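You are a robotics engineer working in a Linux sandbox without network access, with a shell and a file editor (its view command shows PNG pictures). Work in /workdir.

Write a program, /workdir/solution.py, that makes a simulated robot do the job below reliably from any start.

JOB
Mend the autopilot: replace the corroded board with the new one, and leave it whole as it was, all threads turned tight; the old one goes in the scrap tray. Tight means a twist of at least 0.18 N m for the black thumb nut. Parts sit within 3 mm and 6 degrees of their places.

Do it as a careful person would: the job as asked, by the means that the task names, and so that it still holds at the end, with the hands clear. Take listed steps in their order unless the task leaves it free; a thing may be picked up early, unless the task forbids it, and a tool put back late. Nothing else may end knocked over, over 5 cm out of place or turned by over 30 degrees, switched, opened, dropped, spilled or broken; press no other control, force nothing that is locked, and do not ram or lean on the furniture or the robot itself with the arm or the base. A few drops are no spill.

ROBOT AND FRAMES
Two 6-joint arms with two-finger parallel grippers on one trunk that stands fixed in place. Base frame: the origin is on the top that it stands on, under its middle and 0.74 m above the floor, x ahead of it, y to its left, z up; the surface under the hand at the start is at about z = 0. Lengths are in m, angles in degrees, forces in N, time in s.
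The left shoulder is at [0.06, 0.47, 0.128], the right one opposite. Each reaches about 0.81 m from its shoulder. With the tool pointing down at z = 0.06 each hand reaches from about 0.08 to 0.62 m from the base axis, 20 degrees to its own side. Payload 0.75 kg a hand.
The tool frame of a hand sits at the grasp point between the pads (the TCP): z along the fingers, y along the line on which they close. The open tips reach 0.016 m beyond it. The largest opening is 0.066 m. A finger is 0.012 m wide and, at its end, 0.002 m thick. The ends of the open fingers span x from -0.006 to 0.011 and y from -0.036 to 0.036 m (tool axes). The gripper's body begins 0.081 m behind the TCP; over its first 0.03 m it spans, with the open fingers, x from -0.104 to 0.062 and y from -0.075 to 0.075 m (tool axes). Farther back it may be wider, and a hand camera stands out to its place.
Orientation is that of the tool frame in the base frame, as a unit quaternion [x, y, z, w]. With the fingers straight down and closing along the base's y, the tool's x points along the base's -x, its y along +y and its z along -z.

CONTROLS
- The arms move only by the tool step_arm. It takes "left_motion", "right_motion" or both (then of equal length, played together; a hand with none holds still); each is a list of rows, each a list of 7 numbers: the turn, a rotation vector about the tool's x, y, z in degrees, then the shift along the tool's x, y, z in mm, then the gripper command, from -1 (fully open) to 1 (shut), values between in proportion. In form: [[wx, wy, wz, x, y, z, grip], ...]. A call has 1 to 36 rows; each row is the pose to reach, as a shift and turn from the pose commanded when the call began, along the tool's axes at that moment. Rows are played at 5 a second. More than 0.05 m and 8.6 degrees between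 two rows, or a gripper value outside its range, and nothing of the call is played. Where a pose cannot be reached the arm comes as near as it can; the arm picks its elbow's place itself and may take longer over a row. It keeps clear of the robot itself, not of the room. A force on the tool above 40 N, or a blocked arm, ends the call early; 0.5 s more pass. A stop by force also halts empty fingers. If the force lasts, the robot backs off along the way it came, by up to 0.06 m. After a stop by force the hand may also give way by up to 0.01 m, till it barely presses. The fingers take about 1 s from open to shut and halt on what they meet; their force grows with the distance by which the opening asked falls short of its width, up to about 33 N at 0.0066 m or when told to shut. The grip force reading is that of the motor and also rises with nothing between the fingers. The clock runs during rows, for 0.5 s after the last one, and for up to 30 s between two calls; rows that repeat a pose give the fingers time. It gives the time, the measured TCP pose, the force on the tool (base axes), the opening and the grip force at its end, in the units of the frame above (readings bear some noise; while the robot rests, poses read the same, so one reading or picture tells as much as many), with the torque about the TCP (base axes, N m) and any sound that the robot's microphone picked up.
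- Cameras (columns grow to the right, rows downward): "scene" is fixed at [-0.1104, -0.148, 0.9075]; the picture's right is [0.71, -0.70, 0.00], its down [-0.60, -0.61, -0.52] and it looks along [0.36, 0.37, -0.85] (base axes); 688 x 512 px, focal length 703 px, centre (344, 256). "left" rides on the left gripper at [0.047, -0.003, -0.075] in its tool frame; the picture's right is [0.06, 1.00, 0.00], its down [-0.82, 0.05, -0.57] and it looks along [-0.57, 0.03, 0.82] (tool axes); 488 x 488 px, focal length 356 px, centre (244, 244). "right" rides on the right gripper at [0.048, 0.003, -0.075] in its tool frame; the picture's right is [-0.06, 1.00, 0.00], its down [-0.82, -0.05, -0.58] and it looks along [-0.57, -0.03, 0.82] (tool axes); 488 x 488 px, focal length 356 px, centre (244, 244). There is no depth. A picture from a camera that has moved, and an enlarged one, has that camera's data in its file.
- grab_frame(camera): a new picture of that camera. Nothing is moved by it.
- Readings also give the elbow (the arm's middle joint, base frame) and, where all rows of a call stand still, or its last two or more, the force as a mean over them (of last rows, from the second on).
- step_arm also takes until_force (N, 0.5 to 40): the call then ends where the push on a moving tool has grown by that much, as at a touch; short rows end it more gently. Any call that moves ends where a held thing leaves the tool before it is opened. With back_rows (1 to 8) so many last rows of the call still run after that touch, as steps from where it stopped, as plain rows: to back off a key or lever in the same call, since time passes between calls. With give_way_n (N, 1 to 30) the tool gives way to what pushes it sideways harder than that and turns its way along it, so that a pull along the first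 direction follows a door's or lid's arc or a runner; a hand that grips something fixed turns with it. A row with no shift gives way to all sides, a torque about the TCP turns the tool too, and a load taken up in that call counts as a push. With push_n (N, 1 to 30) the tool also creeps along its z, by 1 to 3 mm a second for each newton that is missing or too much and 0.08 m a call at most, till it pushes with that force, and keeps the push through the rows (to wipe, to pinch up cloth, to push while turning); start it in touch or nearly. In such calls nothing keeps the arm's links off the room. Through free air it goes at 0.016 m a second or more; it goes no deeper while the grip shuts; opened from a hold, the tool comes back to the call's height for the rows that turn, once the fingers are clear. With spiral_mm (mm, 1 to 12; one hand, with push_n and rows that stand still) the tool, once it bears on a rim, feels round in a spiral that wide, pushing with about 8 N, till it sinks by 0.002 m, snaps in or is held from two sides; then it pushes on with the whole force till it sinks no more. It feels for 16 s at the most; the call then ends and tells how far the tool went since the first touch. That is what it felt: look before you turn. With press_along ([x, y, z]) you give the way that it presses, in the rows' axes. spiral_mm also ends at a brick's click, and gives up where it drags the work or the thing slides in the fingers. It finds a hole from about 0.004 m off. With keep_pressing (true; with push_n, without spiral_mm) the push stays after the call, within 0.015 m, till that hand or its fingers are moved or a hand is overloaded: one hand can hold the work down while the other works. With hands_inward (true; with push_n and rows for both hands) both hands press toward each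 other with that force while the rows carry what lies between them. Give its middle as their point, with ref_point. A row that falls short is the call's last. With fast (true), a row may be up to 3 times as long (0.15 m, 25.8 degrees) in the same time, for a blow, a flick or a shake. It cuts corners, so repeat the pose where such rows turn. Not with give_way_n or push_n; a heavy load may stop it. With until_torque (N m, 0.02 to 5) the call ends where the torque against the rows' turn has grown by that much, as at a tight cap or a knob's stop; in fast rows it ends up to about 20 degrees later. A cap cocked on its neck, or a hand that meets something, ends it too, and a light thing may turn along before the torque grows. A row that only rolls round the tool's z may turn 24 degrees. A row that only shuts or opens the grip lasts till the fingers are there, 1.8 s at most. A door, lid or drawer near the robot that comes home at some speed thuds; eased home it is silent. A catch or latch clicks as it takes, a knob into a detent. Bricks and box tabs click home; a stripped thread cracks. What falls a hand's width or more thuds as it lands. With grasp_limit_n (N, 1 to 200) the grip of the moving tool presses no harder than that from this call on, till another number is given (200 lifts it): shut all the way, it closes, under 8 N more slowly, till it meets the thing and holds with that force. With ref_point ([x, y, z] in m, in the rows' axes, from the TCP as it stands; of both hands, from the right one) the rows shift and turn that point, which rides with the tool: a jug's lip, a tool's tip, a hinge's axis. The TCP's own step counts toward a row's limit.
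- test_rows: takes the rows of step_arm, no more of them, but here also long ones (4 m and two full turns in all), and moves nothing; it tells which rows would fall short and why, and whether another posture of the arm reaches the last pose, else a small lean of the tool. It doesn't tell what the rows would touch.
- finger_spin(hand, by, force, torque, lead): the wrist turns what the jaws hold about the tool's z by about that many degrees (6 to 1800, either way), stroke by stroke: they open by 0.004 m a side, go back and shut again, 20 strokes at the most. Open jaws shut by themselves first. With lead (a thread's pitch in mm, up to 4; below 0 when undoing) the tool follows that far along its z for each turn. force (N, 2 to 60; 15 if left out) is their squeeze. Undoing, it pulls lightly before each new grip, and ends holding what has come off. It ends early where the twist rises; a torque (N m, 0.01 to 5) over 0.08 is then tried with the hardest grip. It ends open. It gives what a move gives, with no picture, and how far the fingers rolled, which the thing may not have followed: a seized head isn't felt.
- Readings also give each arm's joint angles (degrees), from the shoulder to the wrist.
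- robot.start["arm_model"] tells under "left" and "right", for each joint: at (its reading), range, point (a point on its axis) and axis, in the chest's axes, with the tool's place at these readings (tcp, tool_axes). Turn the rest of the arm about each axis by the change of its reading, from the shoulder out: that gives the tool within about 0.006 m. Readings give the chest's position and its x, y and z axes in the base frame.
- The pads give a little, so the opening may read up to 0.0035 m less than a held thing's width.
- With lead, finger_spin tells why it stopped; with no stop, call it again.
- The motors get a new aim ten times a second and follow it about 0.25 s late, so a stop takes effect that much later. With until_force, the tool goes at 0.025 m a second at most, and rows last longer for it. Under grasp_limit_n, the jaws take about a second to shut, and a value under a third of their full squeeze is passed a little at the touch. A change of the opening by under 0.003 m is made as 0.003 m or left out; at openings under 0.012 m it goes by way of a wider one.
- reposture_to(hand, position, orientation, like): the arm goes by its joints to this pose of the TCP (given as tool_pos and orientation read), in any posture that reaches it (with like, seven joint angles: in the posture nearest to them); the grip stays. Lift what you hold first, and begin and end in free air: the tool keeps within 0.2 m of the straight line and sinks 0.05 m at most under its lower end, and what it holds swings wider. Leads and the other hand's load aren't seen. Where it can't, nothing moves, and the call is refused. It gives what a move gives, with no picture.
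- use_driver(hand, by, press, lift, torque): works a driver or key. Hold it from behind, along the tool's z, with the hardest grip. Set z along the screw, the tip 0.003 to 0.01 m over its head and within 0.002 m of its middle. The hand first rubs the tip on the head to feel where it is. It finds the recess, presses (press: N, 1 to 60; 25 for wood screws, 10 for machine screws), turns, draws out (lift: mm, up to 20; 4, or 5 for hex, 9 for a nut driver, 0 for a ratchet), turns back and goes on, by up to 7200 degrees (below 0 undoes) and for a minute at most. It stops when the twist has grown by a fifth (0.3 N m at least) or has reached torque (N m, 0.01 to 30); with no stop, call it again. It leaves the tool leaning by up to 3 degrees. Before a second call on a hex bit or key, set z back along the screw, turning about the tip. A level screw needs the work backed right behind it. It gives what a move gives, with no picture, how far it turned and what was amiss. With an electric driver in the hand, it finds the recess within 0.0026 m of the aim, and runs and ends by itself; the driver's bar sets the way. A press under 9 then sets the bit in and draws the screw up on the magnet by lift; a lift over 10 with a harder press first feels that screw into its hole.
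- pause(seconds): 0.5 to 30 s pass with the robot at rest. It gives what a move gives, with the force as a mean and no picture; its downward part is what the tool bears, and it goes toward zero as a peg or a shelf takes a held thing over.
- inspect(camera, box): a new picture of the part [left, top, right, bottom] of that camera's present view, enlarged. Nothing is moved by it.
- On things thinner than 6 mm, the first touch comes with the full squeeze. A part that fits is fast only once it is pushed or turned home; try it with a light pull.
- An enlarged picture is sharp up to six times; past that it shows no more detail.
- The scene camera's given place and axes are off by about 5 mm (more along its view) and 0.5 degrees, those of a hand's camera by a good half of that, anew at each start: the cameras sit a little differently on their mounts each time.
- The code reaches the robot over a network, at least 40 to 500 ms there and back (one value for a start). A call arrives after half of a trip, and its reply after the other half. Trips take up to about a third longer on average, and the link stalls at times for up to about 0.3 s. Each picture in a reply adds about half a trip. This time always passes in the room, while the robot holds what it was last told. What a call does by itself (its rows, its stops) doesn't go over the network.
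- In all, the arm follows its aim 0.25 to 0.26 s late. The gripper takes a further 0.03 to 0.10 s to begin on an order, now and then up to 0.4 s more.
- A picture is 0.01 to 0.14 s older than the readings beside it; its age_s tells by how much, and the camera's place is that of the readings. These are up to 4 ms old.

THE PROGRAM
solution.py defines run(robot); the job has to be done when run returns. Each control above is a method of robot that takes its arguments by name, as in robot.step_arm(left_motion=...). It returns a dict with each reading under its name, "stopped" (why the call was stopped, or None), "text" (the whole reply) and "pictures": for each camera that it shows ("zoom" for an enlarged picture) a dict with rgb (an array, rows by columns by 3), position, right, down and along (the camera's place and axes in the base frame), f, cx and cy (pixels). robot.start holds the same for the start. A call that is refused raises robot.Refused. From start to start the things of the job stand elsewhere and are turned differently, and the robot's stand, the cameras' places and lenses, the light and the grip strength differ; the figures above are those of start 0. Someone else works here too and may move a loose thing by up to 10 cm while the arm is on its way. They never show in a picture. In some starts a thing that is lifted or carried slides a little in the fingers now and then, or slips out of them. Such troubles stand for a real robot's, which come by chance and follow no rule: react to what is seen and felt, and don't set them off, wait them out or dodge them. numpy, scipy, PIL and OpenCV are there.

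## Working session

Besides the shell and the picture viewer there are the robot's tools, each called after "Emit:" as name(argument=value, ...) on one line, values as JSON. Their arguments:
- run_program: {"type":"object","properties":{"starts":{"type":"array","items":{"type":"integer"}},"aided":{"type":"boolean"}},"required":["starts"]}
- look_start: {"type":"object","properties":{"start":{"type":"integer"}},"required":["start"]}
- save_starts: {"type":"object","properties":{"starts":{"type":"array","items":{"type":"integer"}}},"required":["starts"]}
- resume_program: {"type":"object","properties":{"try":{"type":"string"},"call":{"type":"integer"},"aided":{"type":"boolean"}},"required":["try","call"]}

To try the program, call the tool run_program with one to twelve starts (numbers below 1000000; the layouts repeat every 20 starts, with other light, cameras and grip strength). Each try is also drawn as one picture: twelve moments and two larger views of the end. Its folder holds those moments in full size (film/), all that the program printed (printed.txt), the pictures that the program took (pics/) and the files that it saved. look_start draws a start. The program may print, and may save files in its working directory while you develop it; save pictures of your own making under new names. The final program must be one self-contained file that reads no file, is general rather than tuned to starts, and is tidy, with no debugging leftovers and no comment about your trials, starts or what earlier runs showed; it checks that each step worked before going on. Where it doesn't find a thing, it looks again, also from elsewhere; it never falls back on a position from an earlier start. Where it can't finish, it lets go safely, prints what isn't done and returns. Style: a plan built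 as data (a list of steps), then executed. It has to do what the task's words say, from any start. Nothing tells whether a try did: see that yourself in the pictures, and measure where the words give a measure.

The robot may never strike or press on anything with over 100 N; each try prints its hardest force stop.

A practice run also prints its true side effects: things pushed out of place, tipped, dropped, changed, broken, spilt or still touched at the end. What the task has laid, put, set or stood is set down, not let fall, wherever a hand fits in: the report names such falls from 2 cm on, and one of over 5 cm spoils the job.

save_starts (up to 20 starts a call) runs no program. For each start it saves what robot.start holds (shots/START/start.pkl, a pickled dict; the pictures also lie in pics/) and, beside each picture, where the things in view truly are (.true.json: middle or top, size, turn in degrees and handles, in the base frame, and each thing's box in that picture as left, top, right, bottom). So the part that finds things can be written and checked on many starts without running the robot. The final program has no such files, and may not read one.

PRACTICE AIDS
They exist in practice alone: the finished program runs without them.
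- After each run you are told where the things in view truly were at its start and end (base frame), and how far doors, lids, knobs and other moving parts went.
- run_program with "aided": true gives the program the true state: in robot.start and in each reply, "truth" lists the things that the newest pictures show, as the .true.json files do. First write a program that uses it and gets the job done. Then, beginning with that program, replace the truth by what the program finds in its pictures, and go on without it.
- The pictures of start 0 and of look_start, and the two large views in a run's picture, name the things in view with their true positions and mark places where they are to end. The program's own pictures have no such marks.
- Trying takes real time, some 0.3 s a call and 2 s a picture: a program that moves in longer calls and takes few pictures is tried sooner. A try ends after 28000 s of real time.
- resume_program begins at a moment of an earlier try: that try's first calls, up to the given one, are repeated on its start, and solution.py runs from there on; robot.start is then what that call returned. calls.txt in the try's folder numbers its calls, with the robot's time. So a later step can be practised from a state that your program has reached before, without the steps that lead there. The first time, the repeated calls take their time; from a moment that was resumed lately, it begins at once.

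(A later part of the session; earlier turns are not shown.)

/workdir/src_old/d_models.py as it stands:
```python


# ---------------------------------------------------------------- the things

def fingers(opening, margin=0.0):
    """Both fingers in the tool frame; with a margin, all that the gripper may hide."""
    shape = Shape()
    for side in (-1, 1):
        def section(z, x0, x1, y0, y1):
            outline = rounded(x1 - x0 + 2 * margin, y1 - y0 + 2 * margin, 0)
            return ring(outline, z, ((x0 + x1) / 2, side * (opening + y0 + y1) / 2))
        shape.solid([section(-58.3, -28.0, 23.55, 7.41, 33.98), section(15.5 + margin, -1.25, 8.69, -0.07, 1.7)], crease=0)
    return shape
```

```bash
cd /workdir; ls; ls src dev; wc -l src/*; cat dev/mk.sh
```

```text
__pycache__
dev
mont.py
pics
runs
shots
solution.py
src
src_old
start0
dev:
PA.pkl
PB.pkl
base0.py
calib.py
e1.py
e10.py
e11.py
e2.py
e3.py
e4.py
e5.py
e6.py
e7.py
e8.py
e9.py
fake.py
kin0.py
lib.py
mk.sh
pm.py
pm2.py
rec.py
trace.py
truth.py
x1.py

src:
a_geom.py
b_shapes.py
c_view.py
d_models.py
e_chain.py
f_arm.py
g_bench.py
h_job.py
  118 src/a_geom.py
  127 src/b_shapes.py
  245 src/c_view.py
   90 src/d_models.py
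  136 src/e_chain.py
  308 src/f_arm.py
  154 src/g_bench.py
  443 src/h_job.py
 1621 total
#!/bin/bash
# mk.sh          -> final; mk.sh t ['python line'] -> with tracing
cd /workdir
cat src/[a-z]_*.py > solution.py
if [ "$1" = t ]; then cat dev/trace.py >> solution.py; echo "$2" >> solution.py; fi
python3 -m py_compile solution.py; date
```

```bash
cd /workdir; cat src/a_geom.py src/b_shapes.py src/c_view.py
```

```text
"""Mends the autopilot: opens it, swaps the corroded board for the new one and closes it tight.

Lengths are in mm and angles in degrees. Poses are 4 x 4 matrices, often stacks of them.
The job itself is the list PLAN at the end of the file.
"""

from functools import cached_property

import cv2
import numpy as np
from scipy.spatial.transform import Rotation


class Stuck(Exception):
    """A step can't be finished."""


class Mishap(Exception):
    """A try at a step has gone wrong; the step may be tried again."""


# ---------------------------------------------------------------- geometry

UP = np.array([0.0, 0.0, 1.0])
inv = np.linalg.inv
norm = np.linalg.norm


def unit(v):
    return np.asarray(v, float) / norm(v, axis=-1, keepdims=True)


def vector(*parts):
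    return np.stack(np.broadcast_arrays(*parts), axis=-1).astype(float)


def grid(*axes):
    return vector(*np.meshgrid(*axes, indexing="ij")).reshape(-1, len(axes))


def spin(turns):
    """Rotation matrices from rotation vectors."""
    turns = np.array(turns, float)
    return Rotation.from_rotvec(turns.reshape(-1, 3), degrees=True).as_matrix().reshape(turns.shape + (3,))


def pose(place=(0, 0, 0), axes=np.eye(3)):
    T = np.zeros(np.broadcast_shapes(np.shape(place)[:-1], axes.shape[:-2]) + (4, 4))
    T[..., :3, :3], T[..., :3, 3], T[..., 3, 3] = axes, place, 1
    return T


def shift(x=0.0, y=0.0, z=0.0):
    return pose(vector(x, y, z))


def turn(x=0.0, y=0.0, z=0.0):
    return pose(axes=spin(vector(x, y, z)))


def upright(columns):
    """The rotation matrix nearest to these three rounded axes."""
    return Rotation.from_matrix(np.transpose(columns)).as_matrix()


def rotvec(T):
    turns = Rotation.from_matrix(T[..., :3, :3].reshape(-1, 3, 3)).as_rotvec(degrees=True)
    return turns.reshape(T.shape[:-2] + (3,))


def apply(T, points):
    place = T[..., :3, 3] if np.ndim(points) == 1 else T[..., None, :3, 3]
    return np.asarray(points, float) @ np.swapaxes(T[..., :3, :3], -1, -2) + place


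def gap(A, B):
    """The shift and the turn, in base axes, that take pose A to pose B."""
    return np.concatenate([B[..., :3, 3] - A[..., :3, 3], rotvec(B @ inv(A))], axis=-1)


def nudge(T, d):
    """Pose T shifted by d[:3] and turned about its own origin by d[3:], in base axes."""
    return pose(T[..., :3, 3] + d[..., :3], spin(d[..., 3:]) @ T[..., :3, :3])


def near(A, B, distance, angle=180.0):
    d = gap(A, B)
    return norm(d[:3]) < distance and norm(d[3:]) < angle


def yaw_of(T):
    return np.degrees(np.arctan2(T[1, 0] - T[0, 1], T[0, 0] + T[1, 1]))


def flatten(T, rest):
    """The pose nearest to T that is the resting pose, shifted and turned on its level."""
    return shift(*T[:2, 3]) @ turn(z=yaw_of(T @ inv(rest))) @ shift(*-rest[:2, 3]) @ rest


def lever(arm):
    """How a small shift and turn of one point shows at another, that far from it."""
    L = np.eye(6)
    L[:3, 3:] = np.radians(np.cross(np.eye(3), arm)).T
    return L


def doubt(place, angle, about=(0, 0, 0)):
    """A pose's covariance, from spreads of place and of angle about a point that far from its origin."""
    L = lever(-np.asarray(about, float))
    return L @ np.diag(np.r_[np.broadcast_to(place, 3), np.broadcast_to(angle, 3)] ** 2.0) @ L.T


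def sliding(distance, angle):
    """The covariance of a thing that may have slid and turned on the table."""
    return doubt((distance, distance, 0.05), (0.05, 0.05, angle))


DOWN = turn(y=180)


# ---------------------------------------------------------------- shapes

def rounded(width, length, radius, steps=3):
    """The corners of a rectangle with rounded corners, counter-clockwise."""
    if radius <= 0:
        return np.array([[1, 1], [-1, 1], [-1, -1], [1, -1]]) * [width / 2, length / 2]
    corners = []
    for k, centre in enumerate(rounded(width - 2 * radius, length - 2 * radius, 0)):
        a = (k + np.linspace(0, 1, steps + 1)) * np.pi / 2
        corners.append(centre + radius * np.c_[np.cos(a), np.sin(a)])
    return np.vstack(corners)


def circle(radius, steps=24):
    a = np.arange(steps) * 2 * np.pi / steps
    return radius * np.c_[np.cos(a), np.sin(a)]


def ring(outline, z, at=(0, 0)):
    return np.c_[np.add(outline, at), np.full(len(outline), float(z))]


def box(low, high, T=np.eye(4)):
    """A box as the pose of its middle and its half sizes."""
    return T @ pose(np.add(low, high) / 2), np.subtract(high, low) / 2


def distances(points, boxes):
    """How far each point lies outside the nearest box; negative inside."""
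    least = np.full(points.shape[:-1], np.inf)
    for T, half in boxes:
        beyond = np.abs((points - T[:3, 3]) @ T[:3, :3]) - half
        least = np.minimum(least, norm(np.maximum(beyond, 0), axis=-1) + np.minimum(beyond.max(axis=-1), 0))
    return least


class Shape:
    """Convex solids, the edges that they show in a picture, and probes: points of a known colour."""

    def __init__(self):
        self.solids, self.boxes, self.probes = [], [], {}
        self.edges = np.zeros((0, 4, 3))
        self.weights = np.zeros((0, 2))

    def _add_edges(self, start, end, first, second, crease, outline):
        rows = np.stack(np.broadcast_arrays(start, end, first, second), axis=1)
        self.edges = np.concatenate([self.edges, rows])
        self.weights = np.concatenate([self.weights, vector(crease, outline, np.zeros(len(rows)))[:, :2]])

    def solid(self, rings, crease=0.3, outline=1.0):
        """A stack of rings; crease and outline weigh its inner edges and its silhouette."""
        rings = np.array(rings, float)
        after = np.roll(rings, -1, axis=1)
        sides = unit(np.cross(after[:-1] - rings[:-1], rings[1:] - rings[:-1]))
        faces = [-UP, *sides, UP]
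        for k in range(len(rings)):
            sharp = np.sum(faces[k] * faces[k + 1], axis=-1) < 0.8
            self._add_edges(rings[k], after[k], faces[k], faces[k + 1], crease * sharp, outline)
        for k, side in enumerate(sides):
            before = np.roll(side, 1, axis=0)
            sharp = np.sum(side * before, axis=-1) < 0.5
            self._add_edges(rings[k], rings[k + 1], side, before, crease * sharp, outline)
        normals, corners = np.vstack([-UP, UP, *sides]), rings.reshape(-1, 3)
        self.solids.append((normals, (corners @ normals.T).max(axis=0)))
        self.boxes.append(box(corners.min(axis=0), corners.max(axis=0)))
        return self

    def block(self, width, length, low, high, radius=0.0, bevel=0.0, at=(0, 0), **weights):
        rings = [ring(rounded(width, length, radius), z, at) for z in (low, high - bevel)]
        if bevel:
            inner = rounded(width - 2 * bevel, length - 2 * bevel, max(radius - bevel, 0.1 * radius))
            rings.append(ring(inner, high, at))
        return self.solid(rings, **weights)

    def rod(self, radius, low, high, bevel=0.0, at=(0, 0), **weights):
        rings = [ring(circle(radius), z, at) for z in (low, high - bevel)]
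        if bevel:
            rings.append(ring(circle(radius - bevel), high, at))
        return self.solid(rings, **weights)

    def mark(self, points, normal=UP, weight=1.0):
        """A closed line on a face: the border of a label, the rim of a hole."""
        points = np.array(points, float)
        self._add_edges(points, np.roll(points, -1, axis=0), normal, normal, weight, 0.0)
        return self

    def probe(self, colour, points):
        self.probes[colour] = np.array(points, float)
        return self

    def join(self, other, T):
        """Adds the solids and edges of another shape that stands at T."""
        edges = other.edges @ T[:3, :3].T
        edges[:, :2] += T[:3, 3]
        self.edges, self.weights = np.concatenate([self.edges, edges]), np.concatenate([self.weights, other.weights])
        for normals, reach in other.solids:
            turned = normals @ T[:3, :3].T
            self.solids.append((turned, reach + turned @ T[:3, 3]))
        self.boxes += [(T @ middle, half) for middle, half in other.boxes]
        return self

    @cached_property
    def frame(self):
        """Points along the edges of its boxes."""
        points = []
        for middle, half in self.boxes:
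            marks = grid(*(np.linspace(-1, 1, int(h // 18) + 2) for h in half))
            points.append(apply(middle, marks[np.sum(np.abs(marks) == 1, axis=1) > 1] * half))
        return np.vstack(points)

    def hidden(self, eye, points):
        """Which points the solids hide from the eye; all in the shape's own frame."""
        out = np.zeros(len(points), bool)
        rays = points - eye
        ways = unit(rays)
        for (normals, reach), (middle, half) in zip(self.solids, self.boxes):
            toward = middle[:3, 3] - eye
            close = np.flatnonzero(~out & (toward @ toward - (ways @ toward) ** 2 < half @ half))
            if len(close):
                slope = rays[close] @ normals.T
                t = (reach - 0.2 - normals @ eye) / np.where(slope == 0, 1e-12, slope)
                enter = np.where(slope < 0, t, 0.0).max(axis=1)
                leave = np.where(slope >= 0, t, 1.0).min(axis=1)
                out[close] = enter < np.minimum(leave, 1.0)
        return out


# ---------------------------------------------------------------- pictures

HUES = {"red": (-3, 20, 0.6, 9.0), "pink": (15, 18, 0.22, 0.6), "blue": (131, 20, 0.15, 0.8), "green": (-142, 30, 0.2, 9.0)}
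TABLE = grid(np.arange(-40, 520, 10), np.arange(-560, 561, 10), [0])


class View:
    """A picture with its lens, its camera's pose and the colour that the table has in this camera."""

    def __init__(self, picture, white=None):
        self.tone = np.asarray(picture["rgb"], np.float32)
        self.size = np.array(self.tone.shape[1::-1])
        self.f = float(picture["f"])
        self.centre = np.array([picture["cx"], picture["cy"]], float) - 0.5
        axes = upright([picture["right"], picture["down"], picture["along"]])
        self.pose = pose(np.array(picture["position"]) * 1000, axes)
        self.blockers, self.maps = [], {}
        self.logs = np.log(cv2.GaussianBlur(self.tone, (0, 0), 1.0) + 6)
        if white is None:
            u, v = self.project(TABLE[self.sees(TABLE)]).astype(int).T
            light = self.logs[v, u].sum(axis=1)
            white = np.median(self.logs[v, u][light >= np.percentile(light, 40)], axis=0)
        self.white = white

    def project(self, points):
        local = (points - self.pose[:3, 3]) @ self.pose[:3, :3]
        return local[..., :2] / np.maximum(local[..., 2:], 1.0) * self.f + self.centre

    def sees(self, points, scene=(), border=3):
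        """Which points lie in the picture, hidden neither by the fingers nor by the scene."""
        pixels, eye = self.project(points), self.pose[:3, 3]
        ok = np.all((pixels > border) & (pixels < self.size - 1 - border), axis=1)
        ok &= (points - eye) @ self.pose[:3, 2] > 10
        for shape, T in [*[(s, self.pose @ L) for s, L in self.blockers], *scene]:
            back = inv(T)
            ok[ok] = ~shape.hidden(apply(back, eye), apply(back, points[ok]))
        return ok

    @cached_property
    def colours(self):
        """Each pixel's hue, depth of colour and lightness against the table, and whether the fingers leave it free."""
        red, green, blue = cv2.split((self.logs - self.white).astype(np.float32))
        hue, depth = np.degrees(np.arctan2(blue - green, red - green)), np.hypot(red - green, blue - green)
        light = (red + green + blue) / 3
        u, v = self.project(TABLE[self.sees(TABLE)]).astype(int).T
        grey = light[v, u][(depth[v, u] < 0.1) & (light[v, u] > -0.5)]
        light -= np.median(grey) if len(grey) > 20 else 0.0
        coarse = grid(*(np.linspace(4, n - 5, 96) for n in self.size))
        free = self.sees(apply(self.pose, np.c_[(coarse - self.centre) / self.f, np.ones(len(coarse))] * 300))
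        free = cv2.resize(free.reshape(96, 96).T.astype(np.float32), tuple(map(int, self.size))) > 0.9
        return hue, depth, light, free

    def evidence(self, colour, points):
        """Per point: 1 where it shows the colour, -1 where it shows bare table, 0 where it may be hidden."""
        if colour not in self.maps:
            hue, depth, light, free = self.colours
            against = (depth < 0.12) & (light > -0.45)
            if colour in HUES:
                middle, width, least, most = HUES[colour]
                match = (np.abs(hue - middle) < width) & (depth > least) & (depth < most)
            elif colour == "grey":
                match, against = against, False
            else:
                match = {"black": (light < -0.6) & (depth < 0.16), "ink": light < -0.15,
                         "cream": (light > 0.12) & (depth < 0.2)}[colour]
            self.maps[colour] = np.pad(np.where(match, 1, -1 * against) * free, 1).astype(np.int8)
        pixels = np.clip(self.project(points) + 1.5, 0, self.size + 1).astype(np.int32)
        return self.maps[colour][pixels[..., 1], pixels[..., 0]]

    def agreement(self, shape, T):
        """How well the colours in view bear out that the shape stands at T, from -1 to 1."""
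        marks = [self.evidence(colour, points[self.sees(points)])
                 for colour, points in ((colour, apply(T, points)) for colour, points in shape.probes.items())]
        return min((float(m.mean()) for m in marks if len(m)), default=0.0)

    def contour(self, shape, T, scene=(), spacing=5.0):
        """The visible edges as points and directions in the shape's frame, with weights."""
        eye = apply(inv(T), self.pose[:3, 3])
        start, end, first, second = shape.edges.transpose(1, 0, 2)
        toward = unit(eye - (start + end) / 2)
        a, b = np.sum(first * toward, axis=1), np.sum(second * toward, axis=1)
        weight = np.where(a * b < 0, shape.weights[:, 1], shape.weights[:, 0] * (np.minimum(a, b) > 0.1))
        pixels = norm(self.project(apply(T, end)) - self.project(apply(T, start)), axis=1)
        total = np.r_[0, np.cumsum(np.minimum(pixels, 1500) * (weight > 0))]
        marks = np.arange(spacing / 2, total[-1], spacing)
        edge = np.searchsorted(total, marks) - 1
        ways = (end - start)[edge]
        points = start[edge] + ways * ((marks - total[edge]) / (total[edge + 1] - total[edge]))[:, None]
        ok = self.sees(apply(T, points), [(shape, T), *scene])
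        return points[ok], ways[ok], weight[edge[ok]]

    def normals(self, T, points, ways):
        along = self.project(apply(T, points + 1e-3 * ways)) - self.project(apply(T, points))
        return np.c_[-along[:, 1], along[:, 0]] / (norm(along, axis=1, keepdims=True) + 1e-12)

    def steps(self, pixels, normals, reach):
        """Along each normal: the offsets of the colour steps within reach, and their strengths."""
        offsets = np.arange(-reach - 3, reach + 3.01, 0.5)
        along = np.c_[normals[:, 1], -normals[:, 0]]
        profile = 0
        for side in (-2, -1, 0, 1, 2):
            grid = ((pixels + side * along)[:, None] + offsets[:, None] * normals[:, None]).astype(np.float32)
            profile = profile + cv2.remap(self.tone, grid[..., 0], grid[..., 1], cv2.INTER_LINEAR,
                                          borderMode=cv2.BORDER_REPLICATE) / 5
        kernel = np.arange(-5, 6) * np.exp(-np.arange(-5, 6) ** 2 / 6.0)
        kernel = (kernel / kernel[kernel > 0].sum()).astype(np.float32)
        slope = norm(cv2.filter2D(profile, -1, kernel[None]), axis=2)[:, 5:-5]
        low, mid, high = slope[:, :-2], slope[:, 1:-1], slope[:, 2:]
        peak = (mid > low) & (mid >= high)
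        fine = 0.25 * (low - high) / np.minimum(low - 2 * mid + high, -1e-9)
        return offsets[6:-6] + fine * peak, mid * peak / (profile[:, 6:-6].mean(axis=2) + 24)

    @cached_property
    def edge_maps(self):
        """For twelve directions, how clearly a colour step runs across each pixel."""
        tone = cv2.GaussianBlur(np.log(self.tone + 24), (0, 0), 1.0)
        gx, gy = (cv2.Sobel(tone, -1, dx, 1 - dx, scale=0.35) for dx in (1, 0))
        xx, xy, yy = (cv2.GaussianBlur((a * b).sum(axis=2), (0, 0), 1.0) for a, b in ((gx, gx), (gx, gy), (gy, gy)))
        maps = []
        for angle in np.arange(12) * np.pi / 12:
            c, s = float(np.cos(angle)), float(np.sin(angle))
            across = np.maximum(xx * c * c + 2 * xy * c * s + yy * s * s, 0)
            clear = np.sqrt(across) - 1.5 * np.sqrt(np.maximum(xx + yy - across, 0))
            maps.append(cv2.GaussianBlur(np.clip(clear / 0.15, 0, 1), (0, 0), 1.5))
        return maps


class Fit:
    """A shape's pose as found in a picture.

    support is the share of its edges that were seen, count is their number, and balance is
    that share among the edges that run across the level direction in which it is lowest.
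    """

    def __init__(self, T, support=0.0, balance=0.0, count=0, information=np.zeros((6, 6))):
        self.pose, self.support, self.balance, self.count, self.information = T, support, balance, count, information

    @property
    def quality(self):
        return (self.support + self.balance) / 2


def flow(view, T, points):
    """The points' pixels, and how these move with the six numbers of a nudge."""
    world = apply(T, points)
    local = apply(inv(view.pose), world)
    lens = np.zeros((len(points), 2, 3))
    lens[:, 0, 0] = lens[:, 1, 1] = 1
    lens[:, :, 2] = -local[:, :2] / local[:, 2:]
    lens = lens * (view.f / local[:, 2])[:, None, None] @ view.pose[:3, :3].T
    return view.project(world), np.dstack([lens, np.radians(np.cross((world - T[:3, 3])[:, None], lens))])


def refine(view, shape, start, prior, covariance, scene, reaches=(7, 4, 2.5)):
    """Pulls the shape's edges onto the nearest colour steps in the view."""
    T, belief = start, inv(covariance)
    for reach in reaches:
        points, ways, weight = view.contour(shape, T, scene, spacing=4.0)
        if len(points) < 12:
            return Fit(start)
        normals = view.normals(T, points, ways)
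        pixels, jacobian = flow(view, T, points)
        slope = np.einsum("ni,nij->nj", normals, jacobian)
        offset, strength = view.steps(pixels, normals, reach)
        best = np.argsort(-strength, axis=1)[:, :3]
        offset, strength = np.take_along_axis(offset, best, 1), np.take_along_axis(strength, best, 1)
        clear = np.clip((strength - 0.04) / 0.14, 0, 1)
        drift, d, rows = gap(prior, T), np.zeros(6), np.arange(len(weight))
        for width in reach * np.array([0.7, 0.5, 0.4, 0.3, 0.25, 0.25]):
            miss = offset - (slope @ d)[:, None]
            trust = clear * (strength / (strength.max(axis=1, keepdims=True) + 1e-9)) / (1 + (miss / width) ** 2) ** 2
            pick = trust.argmax(axis=1)
            w = weight * trust[rows, pick] / max(1.0, width) ** 2
            information = (slope * w[:, None]).T @ slope
            d = np.linalg.solve(information + belief, (slope * w[:, None]).T @ offset[rows, pick] - belief @ drift)
        T = nudge(T, d)
    seen = (clear * np.exp(-(miss / 1.2) ** 2)).max(axis=1)
    angles = np.radians(np.arange(0, 180, 10))
    across = weight[:, None] * (unit(slope[:, :2] + 1e-9) @ [np.cos(angles), np.sin(angles)]) ** 2
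    balance = ((seen @ across + 1) / (across.sum(axis=0) + 3)).min()
    return Fit(T, float(weight @ seen / weight.sum()), float(balance), float(weight @ seen), information)


def guesses(view, shape, prior, covariance, scene, keep=3):
    """The poses within the prior's spread at which the shape's edges meet most colour steps."""
    points, tangents, weight = view.contour(shape, prior, scene, spacing=7.0)
    if len(points) < 10:
        return []
    root = np.linalg.cholesky(covariance)
    _, jacobian = flow(view, prior, points)
    mean = jacobian.mean(axis=0) @ root
    radius = int(np.clip(2.5 * norm(mean, 2), 4, 70))
    _, size, ways = np.linalg.svd((jacobian @ root - mean).reshape(-1, 6) / np.sqrt(len(points)), full_matrices=False)
    counts = np.minimum((2.2 * size[:3] / 3.0 + 0.5).astype(int), (7, 3, 2))
    marks = [np.arange(-n, n + 1) * 2.2 / (n + 0.5) for n in counts]
    maps = [np.pad(m, 3 * radius) for m in view.edge_maps]
    found = []
    for steps in grid(*marks):
        d = steps @ ways[:3]
        d -= np.linalg.pinv(mean, rcond=0.05) @ mean @ d
        T = nudge(prior, root @ d)
        normals = view.normals(T, points, tangents)
        pixels = np.clip(np.round(view.project(apply(T, points))).astype(int), -2 * radius, view.size + 2 * radius - 1)
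        bins = np.round(np.arctan2(normals[:, 1], normals[:, 0]) / np.pi * 12).astype(int) % 12
        score = np.zeros((2 * radius + 1,) * 2, np.float32)
        for (u, v), k, w in zip(pixels + 2 * radius, bins, weight):
            score += np.float32(w) * maps[k][v:v + len(score), u:u + len(score)]
        v, u = np.unravel_index(score.argmax(), score.shape)
        found.append((score.max(), T, np.array([u, v]) - radius))
    poses = []
    for _, T, slide in sorted(found, key=lambda item: -item[0])[:keep]:
        goal = view.project(apply(T, points)) + slide
        for _ in range(3):
            pixels, jacobian = flow(view, T, points)
            A = jacobian.reshape(-1, 6) / np.sqrt(len(points))
            b = (goal - pixels).ravel() / np.sqrt(len(points))
            T = nudge(T, np.linalg.solve(A.T @ A + inv(covariance), A.T @ b - inv(covariance) @ gap(prior, T)))
        poses.append(T)
    return poses


def locate(view, shape, prior, covariance, scene=()):
    """The best fit of the shape's edges near the prior."""
    starts = [prior, *guesses(view, shape, prior, covariance, scene)]
    best = max((refine(view, shape, T, prior, covariance, scene) for T in starts), key=lambda fit: fit.count * fit.quality ** 2)
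    return refine(view, shape, best.pose, prior, covariance, scene, reaches=(4, 2.5, 2))


def scan(view, shape, starts, places, keep=3):
    """Of all starts shifted to all places, the distinct poses at which the probes meet their colours best."""
    score = np.zeros((len(starts), len(places)))
    for colour, points in shape.probes.items():
        for k, probes in enumerate(apply(starts, points)):
            score[k] += view.evidence(colour, places[:, None] + probes).mean(axis=1) / len(shape.probes)
    found = []
    while len(found) < keep and score.size and score.max() > 0.3:
        k, n = np.unravel_index(score.argmax(), score.shape)
        alike = np.outer(norm(gap(starts[k], starts)[:, 3:], axis=1) < 25, norm(places - places[n], axis=1) < 25)
        middle = np.nonzero(alike & (score > score.max() - 0.03))
        k = middle[0][len(middle[0]) // 2]
        found.append((float(score.max()), pose(places[middle[1]].mean(axis=0)) @ starts[k]))
        score[alike] = -1
    return found
```

```bash
cd /workdir; cat src/d_models.py src/e_chain.py
```

```text
# ---------------------------------------------------------------- the things' shapes

STUDS = (76, -76)
SLOTS = (0, 42, -42)
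TRAY_FLOOR = 4.0
ON_STAND = shift(z=5)


def fingers_shape(opening, margin=0.0):
    """Both fingers in the tool frame; with a margin, all that the gripper may hide."""
    shape = Shape()
    for side in (-1, 1):
        def section(z, x0, x1, y0, y1):
            outline = rounded(x1 - x0 + 2 * margin, y1 - y0 + 2 * margin, 0)
            return ring(outline, z, ((x0 + x1) / 2, side * (opening + y0 + y1) / 2))
        shape.solid([section(-58.3, -28.0, 23.55, 7.41, 33.98), section(15.5 + margin, -1.25, 8.69, -0.07, 1.7)], crease=0)
    return shape


def autopilot_shape():
    """The fixed part; its probes are those of the closed autopilot."""
    shape = Shape().block(79.3, 235.4, 0, 4.2, 6, crease=0, outline=0.5).block(100, 194.4, 0, 16, 10.6, 0.8, outline=0.5)
    shape.block(10, 107.4, 0, 14.7, at=(-55, 0), crease=0.5)
    shape.block(86, 180, 16, 35.8, 6.2, 3, outline=0.5).mark(ring(rounded(77.5, 171.5, 2.5), 35.8))
    for at in grid([-27, 27], [-108, 108]):
        shape.mark(ring(circle(3.9, 12), 4.6, at), weight=0.5)
    for y in STUDS:
        shape.rod(6.1, 35.8, 86.7, at=(0, y), outline=0.5).rod(3, 86.7, 113, 1, at=(0, y))
    return shape.probe("blue", cover_shape().probes["blue"] + (0, 0, 16)).probe("green", grid([-56], range(-48, 49, 12), [7]))


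def cover_shape():
    shape = Shape().block(94, 188, 0, 88, 10, 2).block(12.7, 70, 88, 108, 1.7, 0.5, outline=0.5)
    shape.mark([(-47.4, -65.2, 23.8), (-47.4, 65.2, 23.8), (-47.4, 65.2, 68.3), (-47.4, -65.2, 68.3)], (-1, 0, 0), 1.5)
    for y in STUDS:
        shape.mark(ring(circle(4, 12), 88, (0, y)))
    return shape.probe("blue", np.r_[grid([-39, 0, 39], [-84, -42, 0, 42, 84], [82]), grid([-39, 39], [-84, 84], [8, 45])])


def bar_shape():
    shape = Shape().block(16, 170, 0, 12, 2.9, 0.6)
    for y in STUDS:
        shape.mark(ring(circle(5.3, 12), 12, (0, y)))
    shape.probe("grey", np.r_[grid([-26, 26], [-70, 0, 70], [6]), grid([0], [-104, 104], [6])])
    return shape.probe("cream", grid([0], np.linspace(-66, 66, 13), [6]))


def nut_shape():
    shape = Shape().rod(9.5, 0, 3.5, outline=0.5).rod(13.3, 3.5, 16, crease=0.5).mark(ring(circle(3.3), 16))
    return shape.probe("black", ring(circle(8, 8), 10)).probe("grey", ring(circle(26, 10), 10))


def board_shape():
    """The plug points down; the lettering on the handle reads toward +x."""
    shape = Shape().block(64, 12, 54.7, 66, 0.8, 0.6).block(64, 1.65, 12.1, 54.7, crease=0, outline=0.5)
    plug = [(28.2, 4.1), (-28.2, 4.1), (-24.05, -4.1), (24.05, -4.1)]
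    shape.solid([ring(plug, 0), ring(plug, 12.1)], crease=0, outline=0.3)
    return shape.probe("green", np.r_[grid([-28, -24, 24, 28], [0], [57, 62]), grid([-27, 27], [0], [20, 35, 48])])


def stand_shape():
    return Shape().block(90.7, 64.6, 0, 14.5, 4.3, 0.7).probe("pink", grid([-38, -19, 0, 19, 38], [-26, -14, 14, 26], [10]))


def tray_shape():
    shape = Shape().solid([ring(rounded(size, size, size / 2 - 48), z) for size, z in ((118, 0), (126, 5), (130, 35))])
    return shape.probe("red", np.r_[grid(*[[-55, -25, 25, 55]] * 2, [28]), grid([-48, 48], [-48, 48], [6])])


def leaflet_shape():
    """A printed sheet that leans back on its foot; the probes lie on its figures and on blank paper."""
    sheet = Shape().block(420, 305, -2, 0, at=(0, 152.5), crease=1.0)
    for u, v in grid([-151.5, -50.5, 50.5, 151.5], [74, 206]):
        sheet.mark(ring(rounded(101, 132, 0), 0, (u, v)), weight=0.3)
    lean = shift(x=-96.5) @ turn(y=30) @ turn(z=-90) @ turn(x=90)
    ink = [(-170, 205), (-140, 195), (-62, 214), (-38, 202), (54, 213), (-175, 88), (-150, 85), (-125, 62),
           (-15, 126), (25, 95), (50, 85), (76, 64), (122, 76), (150, 66), (180, 56)]
    blank = np.r_[grid([10, 70, 130, 190], [290]), grid([-185, -85, 15, 115], [155]), grid([20, 80, 120, 185], [22]),
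                  [(-125, 250), (-150, 255), (45, 250), (75, 125), (125, 105), (180, 105), (-60, 122), (185, 232)]]
    shape = Shape().join(sheet, lean).block(193, 420, 0, 2, crease=0, outline=0)
    return shape.probe("ink", apply(lean, ring(ink, 0))).probe("cream", apply(lean, ring(blank, 0)))


def fixtures():
    """The table, the trunk and the arms' feet, as boxes."""
    return [box((-900, -900, -200), (900, 900, 0)), box((-45, -45, 0), (45, 45, 90)),
            box((-25, -25, 0), (25, 25, 600), shift(z=70) @ turn(y=-19)),
            *(box((-130, y - 100, 0), (160, y + 100, 100)) for y in (470, -470))]


# ---------------------------------------------------------------- the arms' joints

JOINTS = [0, 1, 3, 4, 5, 6]


def read_pose(reply, hand):
    return pose(np.array(reply[hand + "_tool_pos"]) * 1000, Rotation.from_quat(reply[hand + "_orientation"]).as_matrix())


class Chain:
    """The kinematics of one arm, which stands straight up when all joints read zero."""

    LOW = np.array([-150, -95, 24, -130, 12, -171])
    HIGH = np.array([150, 66, 170, 130, 123, 171])
    COMFORT = np.array([20, 10, 35, 60, 20, 80])

    def __init__(self, start, hand):
        model, chest = start["arm_model"][hand], pose(np.array(start["chest position"]) * 1000, upright(start["chest axes"]))
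        self.points = apply(chest, np.array(model["point"])[JOINTS] * 1000)
        self.axes = unit(np.array(model["axis"])[JOINTS] @ chest[:3, :3].T)
        self.tool = chest @ pose(np.array(model["tcp"]) * 1000, upright(model["tool_axes"]))
        self.tool, self.points, self.axes = self.frames(-np.array(model["at"])[JOINTS])
        self.sense = np.sign(self.axes[0, 2])
        self.shoulder, self.wrist = self.points[1], apply(inv(self.tool), self.points[4])

    def frames(self, q):
        """The tool's pose, and each joint's point and axis."""
        T, points, axes = np.eye(4), [], []
        for point, axis, R in zip(self.points, self.axes, np.moveaxis(spin(self.axes * q[..., None]), -3, 0)):
            T = T @ pose(point - R @ point, R)
            points.append(apply(T, point))
            axes.append(T[..., :3, :3] @ axis)
        return T @ self.tool, np.stack(points, axis=-2), np.stack(axes, axis=-2)

    def forward(self, q):
        return self.frames(q)[0]

    def _solve(self, goal):
        x, y, z = np.moveaxis(apply(goal, self.wrist) - self.shoulder, -1, 0)
        upper = self.points[2] - self.shoulder
        a, b, crook = norm(upper), norm(self.points[4] - self.points[2]), np.arctan2(upper[0], upper[2])
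        bend = np.arccos(np.clip((x * x + y * y + z * z - a * a - b * b) / (2 * a * b), -1, 1))
        heading = np.degrees(np.arctan2(y, x))
        lean = np.degrees(np.arctan2(np.hypot(x, y), z) - np.arctan2(b * np.sin(bend), a + b * np.cos(bend)) - crook)
        elbow = np.degrees(bend + crook)
        R = turn(y=-lean - elbow) @ turn(z=-heading) @ goal
        wrist = np.degrees([np.arctan2(R[..., 1, 2], R[..., 0, 2]), np.arccos(np.clip(R[..., 2, 2], -1, 1)),
                            np.arctan2(R[..., 2, 1], -R[..., 2, 0])])
        return vector(heading, lean, elbow, *wrist) * (self.sense, 1, 1, self.sense, 1, self.sense)

    def solve(self, goal):
        """The joint angles that reach the goal, elbow up; out of reach, the arm is left straight."""
        return self._solve(goal @ inv(self.forward(self._solve(goal))) @ goal)

    def strain(self, q):
        """How near a posture is to the joints' limits; infinite beyond them."""
        spare = np.minimum(q - self.LOW, self.HIGH - q) / self.COMFORT
        return np.where(spare < 0, np.inf, np.maximum(1 - spare, 0) ** 2).sum(axis=-1)

    def within_reach(self, T, reach=575.0):
        """The pose drawn in toward the shoulder, on its level, till the wrist is no farther than that."""
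        out = apply(T, self.wrist) - self.shoulder
        most = np.sqrt(np.maximum(np.square(reach) - out[..., 2] ** 2, 150.0 ** 2))
        return pose(out * (1, 1, 0) * np.minimum(most / norm(out[..., :2], axis=-1) - 1, 0)[..., None]) @ T

    def mechanics(self, q):
        """The tool's pose, its Jacobian, and the joints' torques (N m) from the arm's weight and from 1 kg held."""
        T, points, axes = self.frames(q)
        tip = T[..., :3, 3]

        def weight(place, links):
            return 9.81e-3 * np.sum(np.cross(points - place[..., None, :], UP) * axes, axis=-1) * (np.arange(6) < links)

        own = (0.9 * weight((points[..., 1, :] + 3 * points[..., 2, :]) / 4, 2) + 0.7 * weight(points[..., 3, :], 3)
               + 0.4 * weight(points[..., 4, :], 4) + 0.8 * weight(apply(T, (0, 0, -110)), 6))
        columns = np.concatenate([np.radians(np.cross(axes, tip[..., None, :] - points)), axes], axis=-1)
        return T, np.swapaxes(columns, -1, -2), own, weight(tip, 6)


class Skew:
    """How an arm's true tool pose lies from its reading: a Gaussian process, fed by pictures."""

    def __init__(self, chain):
        self.chain = chain
        self.places, self.values, self.noises = [], [], []
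        self.gram = self.solver = np.zeros((0, 0))
        self.postures, self.bumps, self.trend = np.zeros((0, 6)), np.zeros((0, 6)), np.zeros(21)

    def _place(self, q, payload):
        """The posture, its Jacobian, and the effects of joint offsets, the stand, the hand and the load."""
        T, J, _, held = self.chain.mechanics(q)
        stand, hand = np.zeros(J.shape[:-1] + (3,)), np.zeros(J.shape)
        stand[..., 0, 0], stand[..., 1, 1], stand[..., 5, 2] = 12.0, 12.0, 1.0
        stand[..., :3, 2] = np.radians(np.cross(UP, T[..., :3, 3] - (300, 0, 0)))
        hand[..., :3, :3], hand[..., 3:, 3:] = T[..., :3, :3] * (0.3, 0.3, 0.8), T[..., :3, :3] * 0.3
        load = J * (payload * held * (0, 0.2, 0.2, 0.5, 0.5, 0))[..., None, :]
        return q, J, np.concatenate([2.0 * J, stand, hand, load], axis=-1)

    @staticmethod
    def _likeness(apart):
        return 0.5 ** 2 * np.exp(-(apart / 50) ** 2) + 0.2 ** 2 * np.exp(-np.sum((apart / 25) ** 2, axis=-1, keepdims=True))

    def _kernel(self, a, b):
        return (a[1] * self._likeness(a[0] - b[0])) @ b[1].T + a[2] @ b[2].T

    def _cross(self, place):
        return np.hstack([np.zeros((6, 0))] + [self._kernel(place, other) for other in self.places])

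    def mean(self, q, payload):
        _, J, effects = self._place(q, payload)
        offsets = np.sum(self._likeness(q[..., None, :] - self.postures) * self.bumps, axis=-2)
        return (J @ offsets[..., None])[..., 0] + effects @ self.trend

    def covariance(self, q, payload):
        place = self._place(q, payload)
        cross = self._cross(place)
        return self._kernel(place, place) - cross @ self.solver @ cross.T

    def learn(self, q, payload, value, noise):
        """Adds a sighting; the newest counts most."""
        place = self._place(q, payload)
        cross = self._cross(place)
        self.gram = np.block([[self.gram, cross.T], [cross, self._kernel(place, place)]])
        for store, item in ((self.places, place), (self.values, value), (self.noises, noise)):
            store.append(item)
        total = self.gram.copy()
        for k, (other, own) in enumerate(zip(self.places, self.noises)):
            newest = np.array_equal(other[0], q)
            total[6 * k:6 * k + 6, 6 * k:6 * k + 6] += own + (doubt(0.1, 0.04) if newest else doubt(0.5, 0.2))
        self.solver = inv(total)
        weights = (self.solver @ np.concatenate(self.values)).reshape(-1, 6)
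        self.postures = np.array([other[0] for other in self.places])
        self.bumps = np.array([w @ other[1] for w, other in zip(weights, self.places)])
        self.trend = sum(w @ other[2] for w, other in zip(weights, self.places))
```

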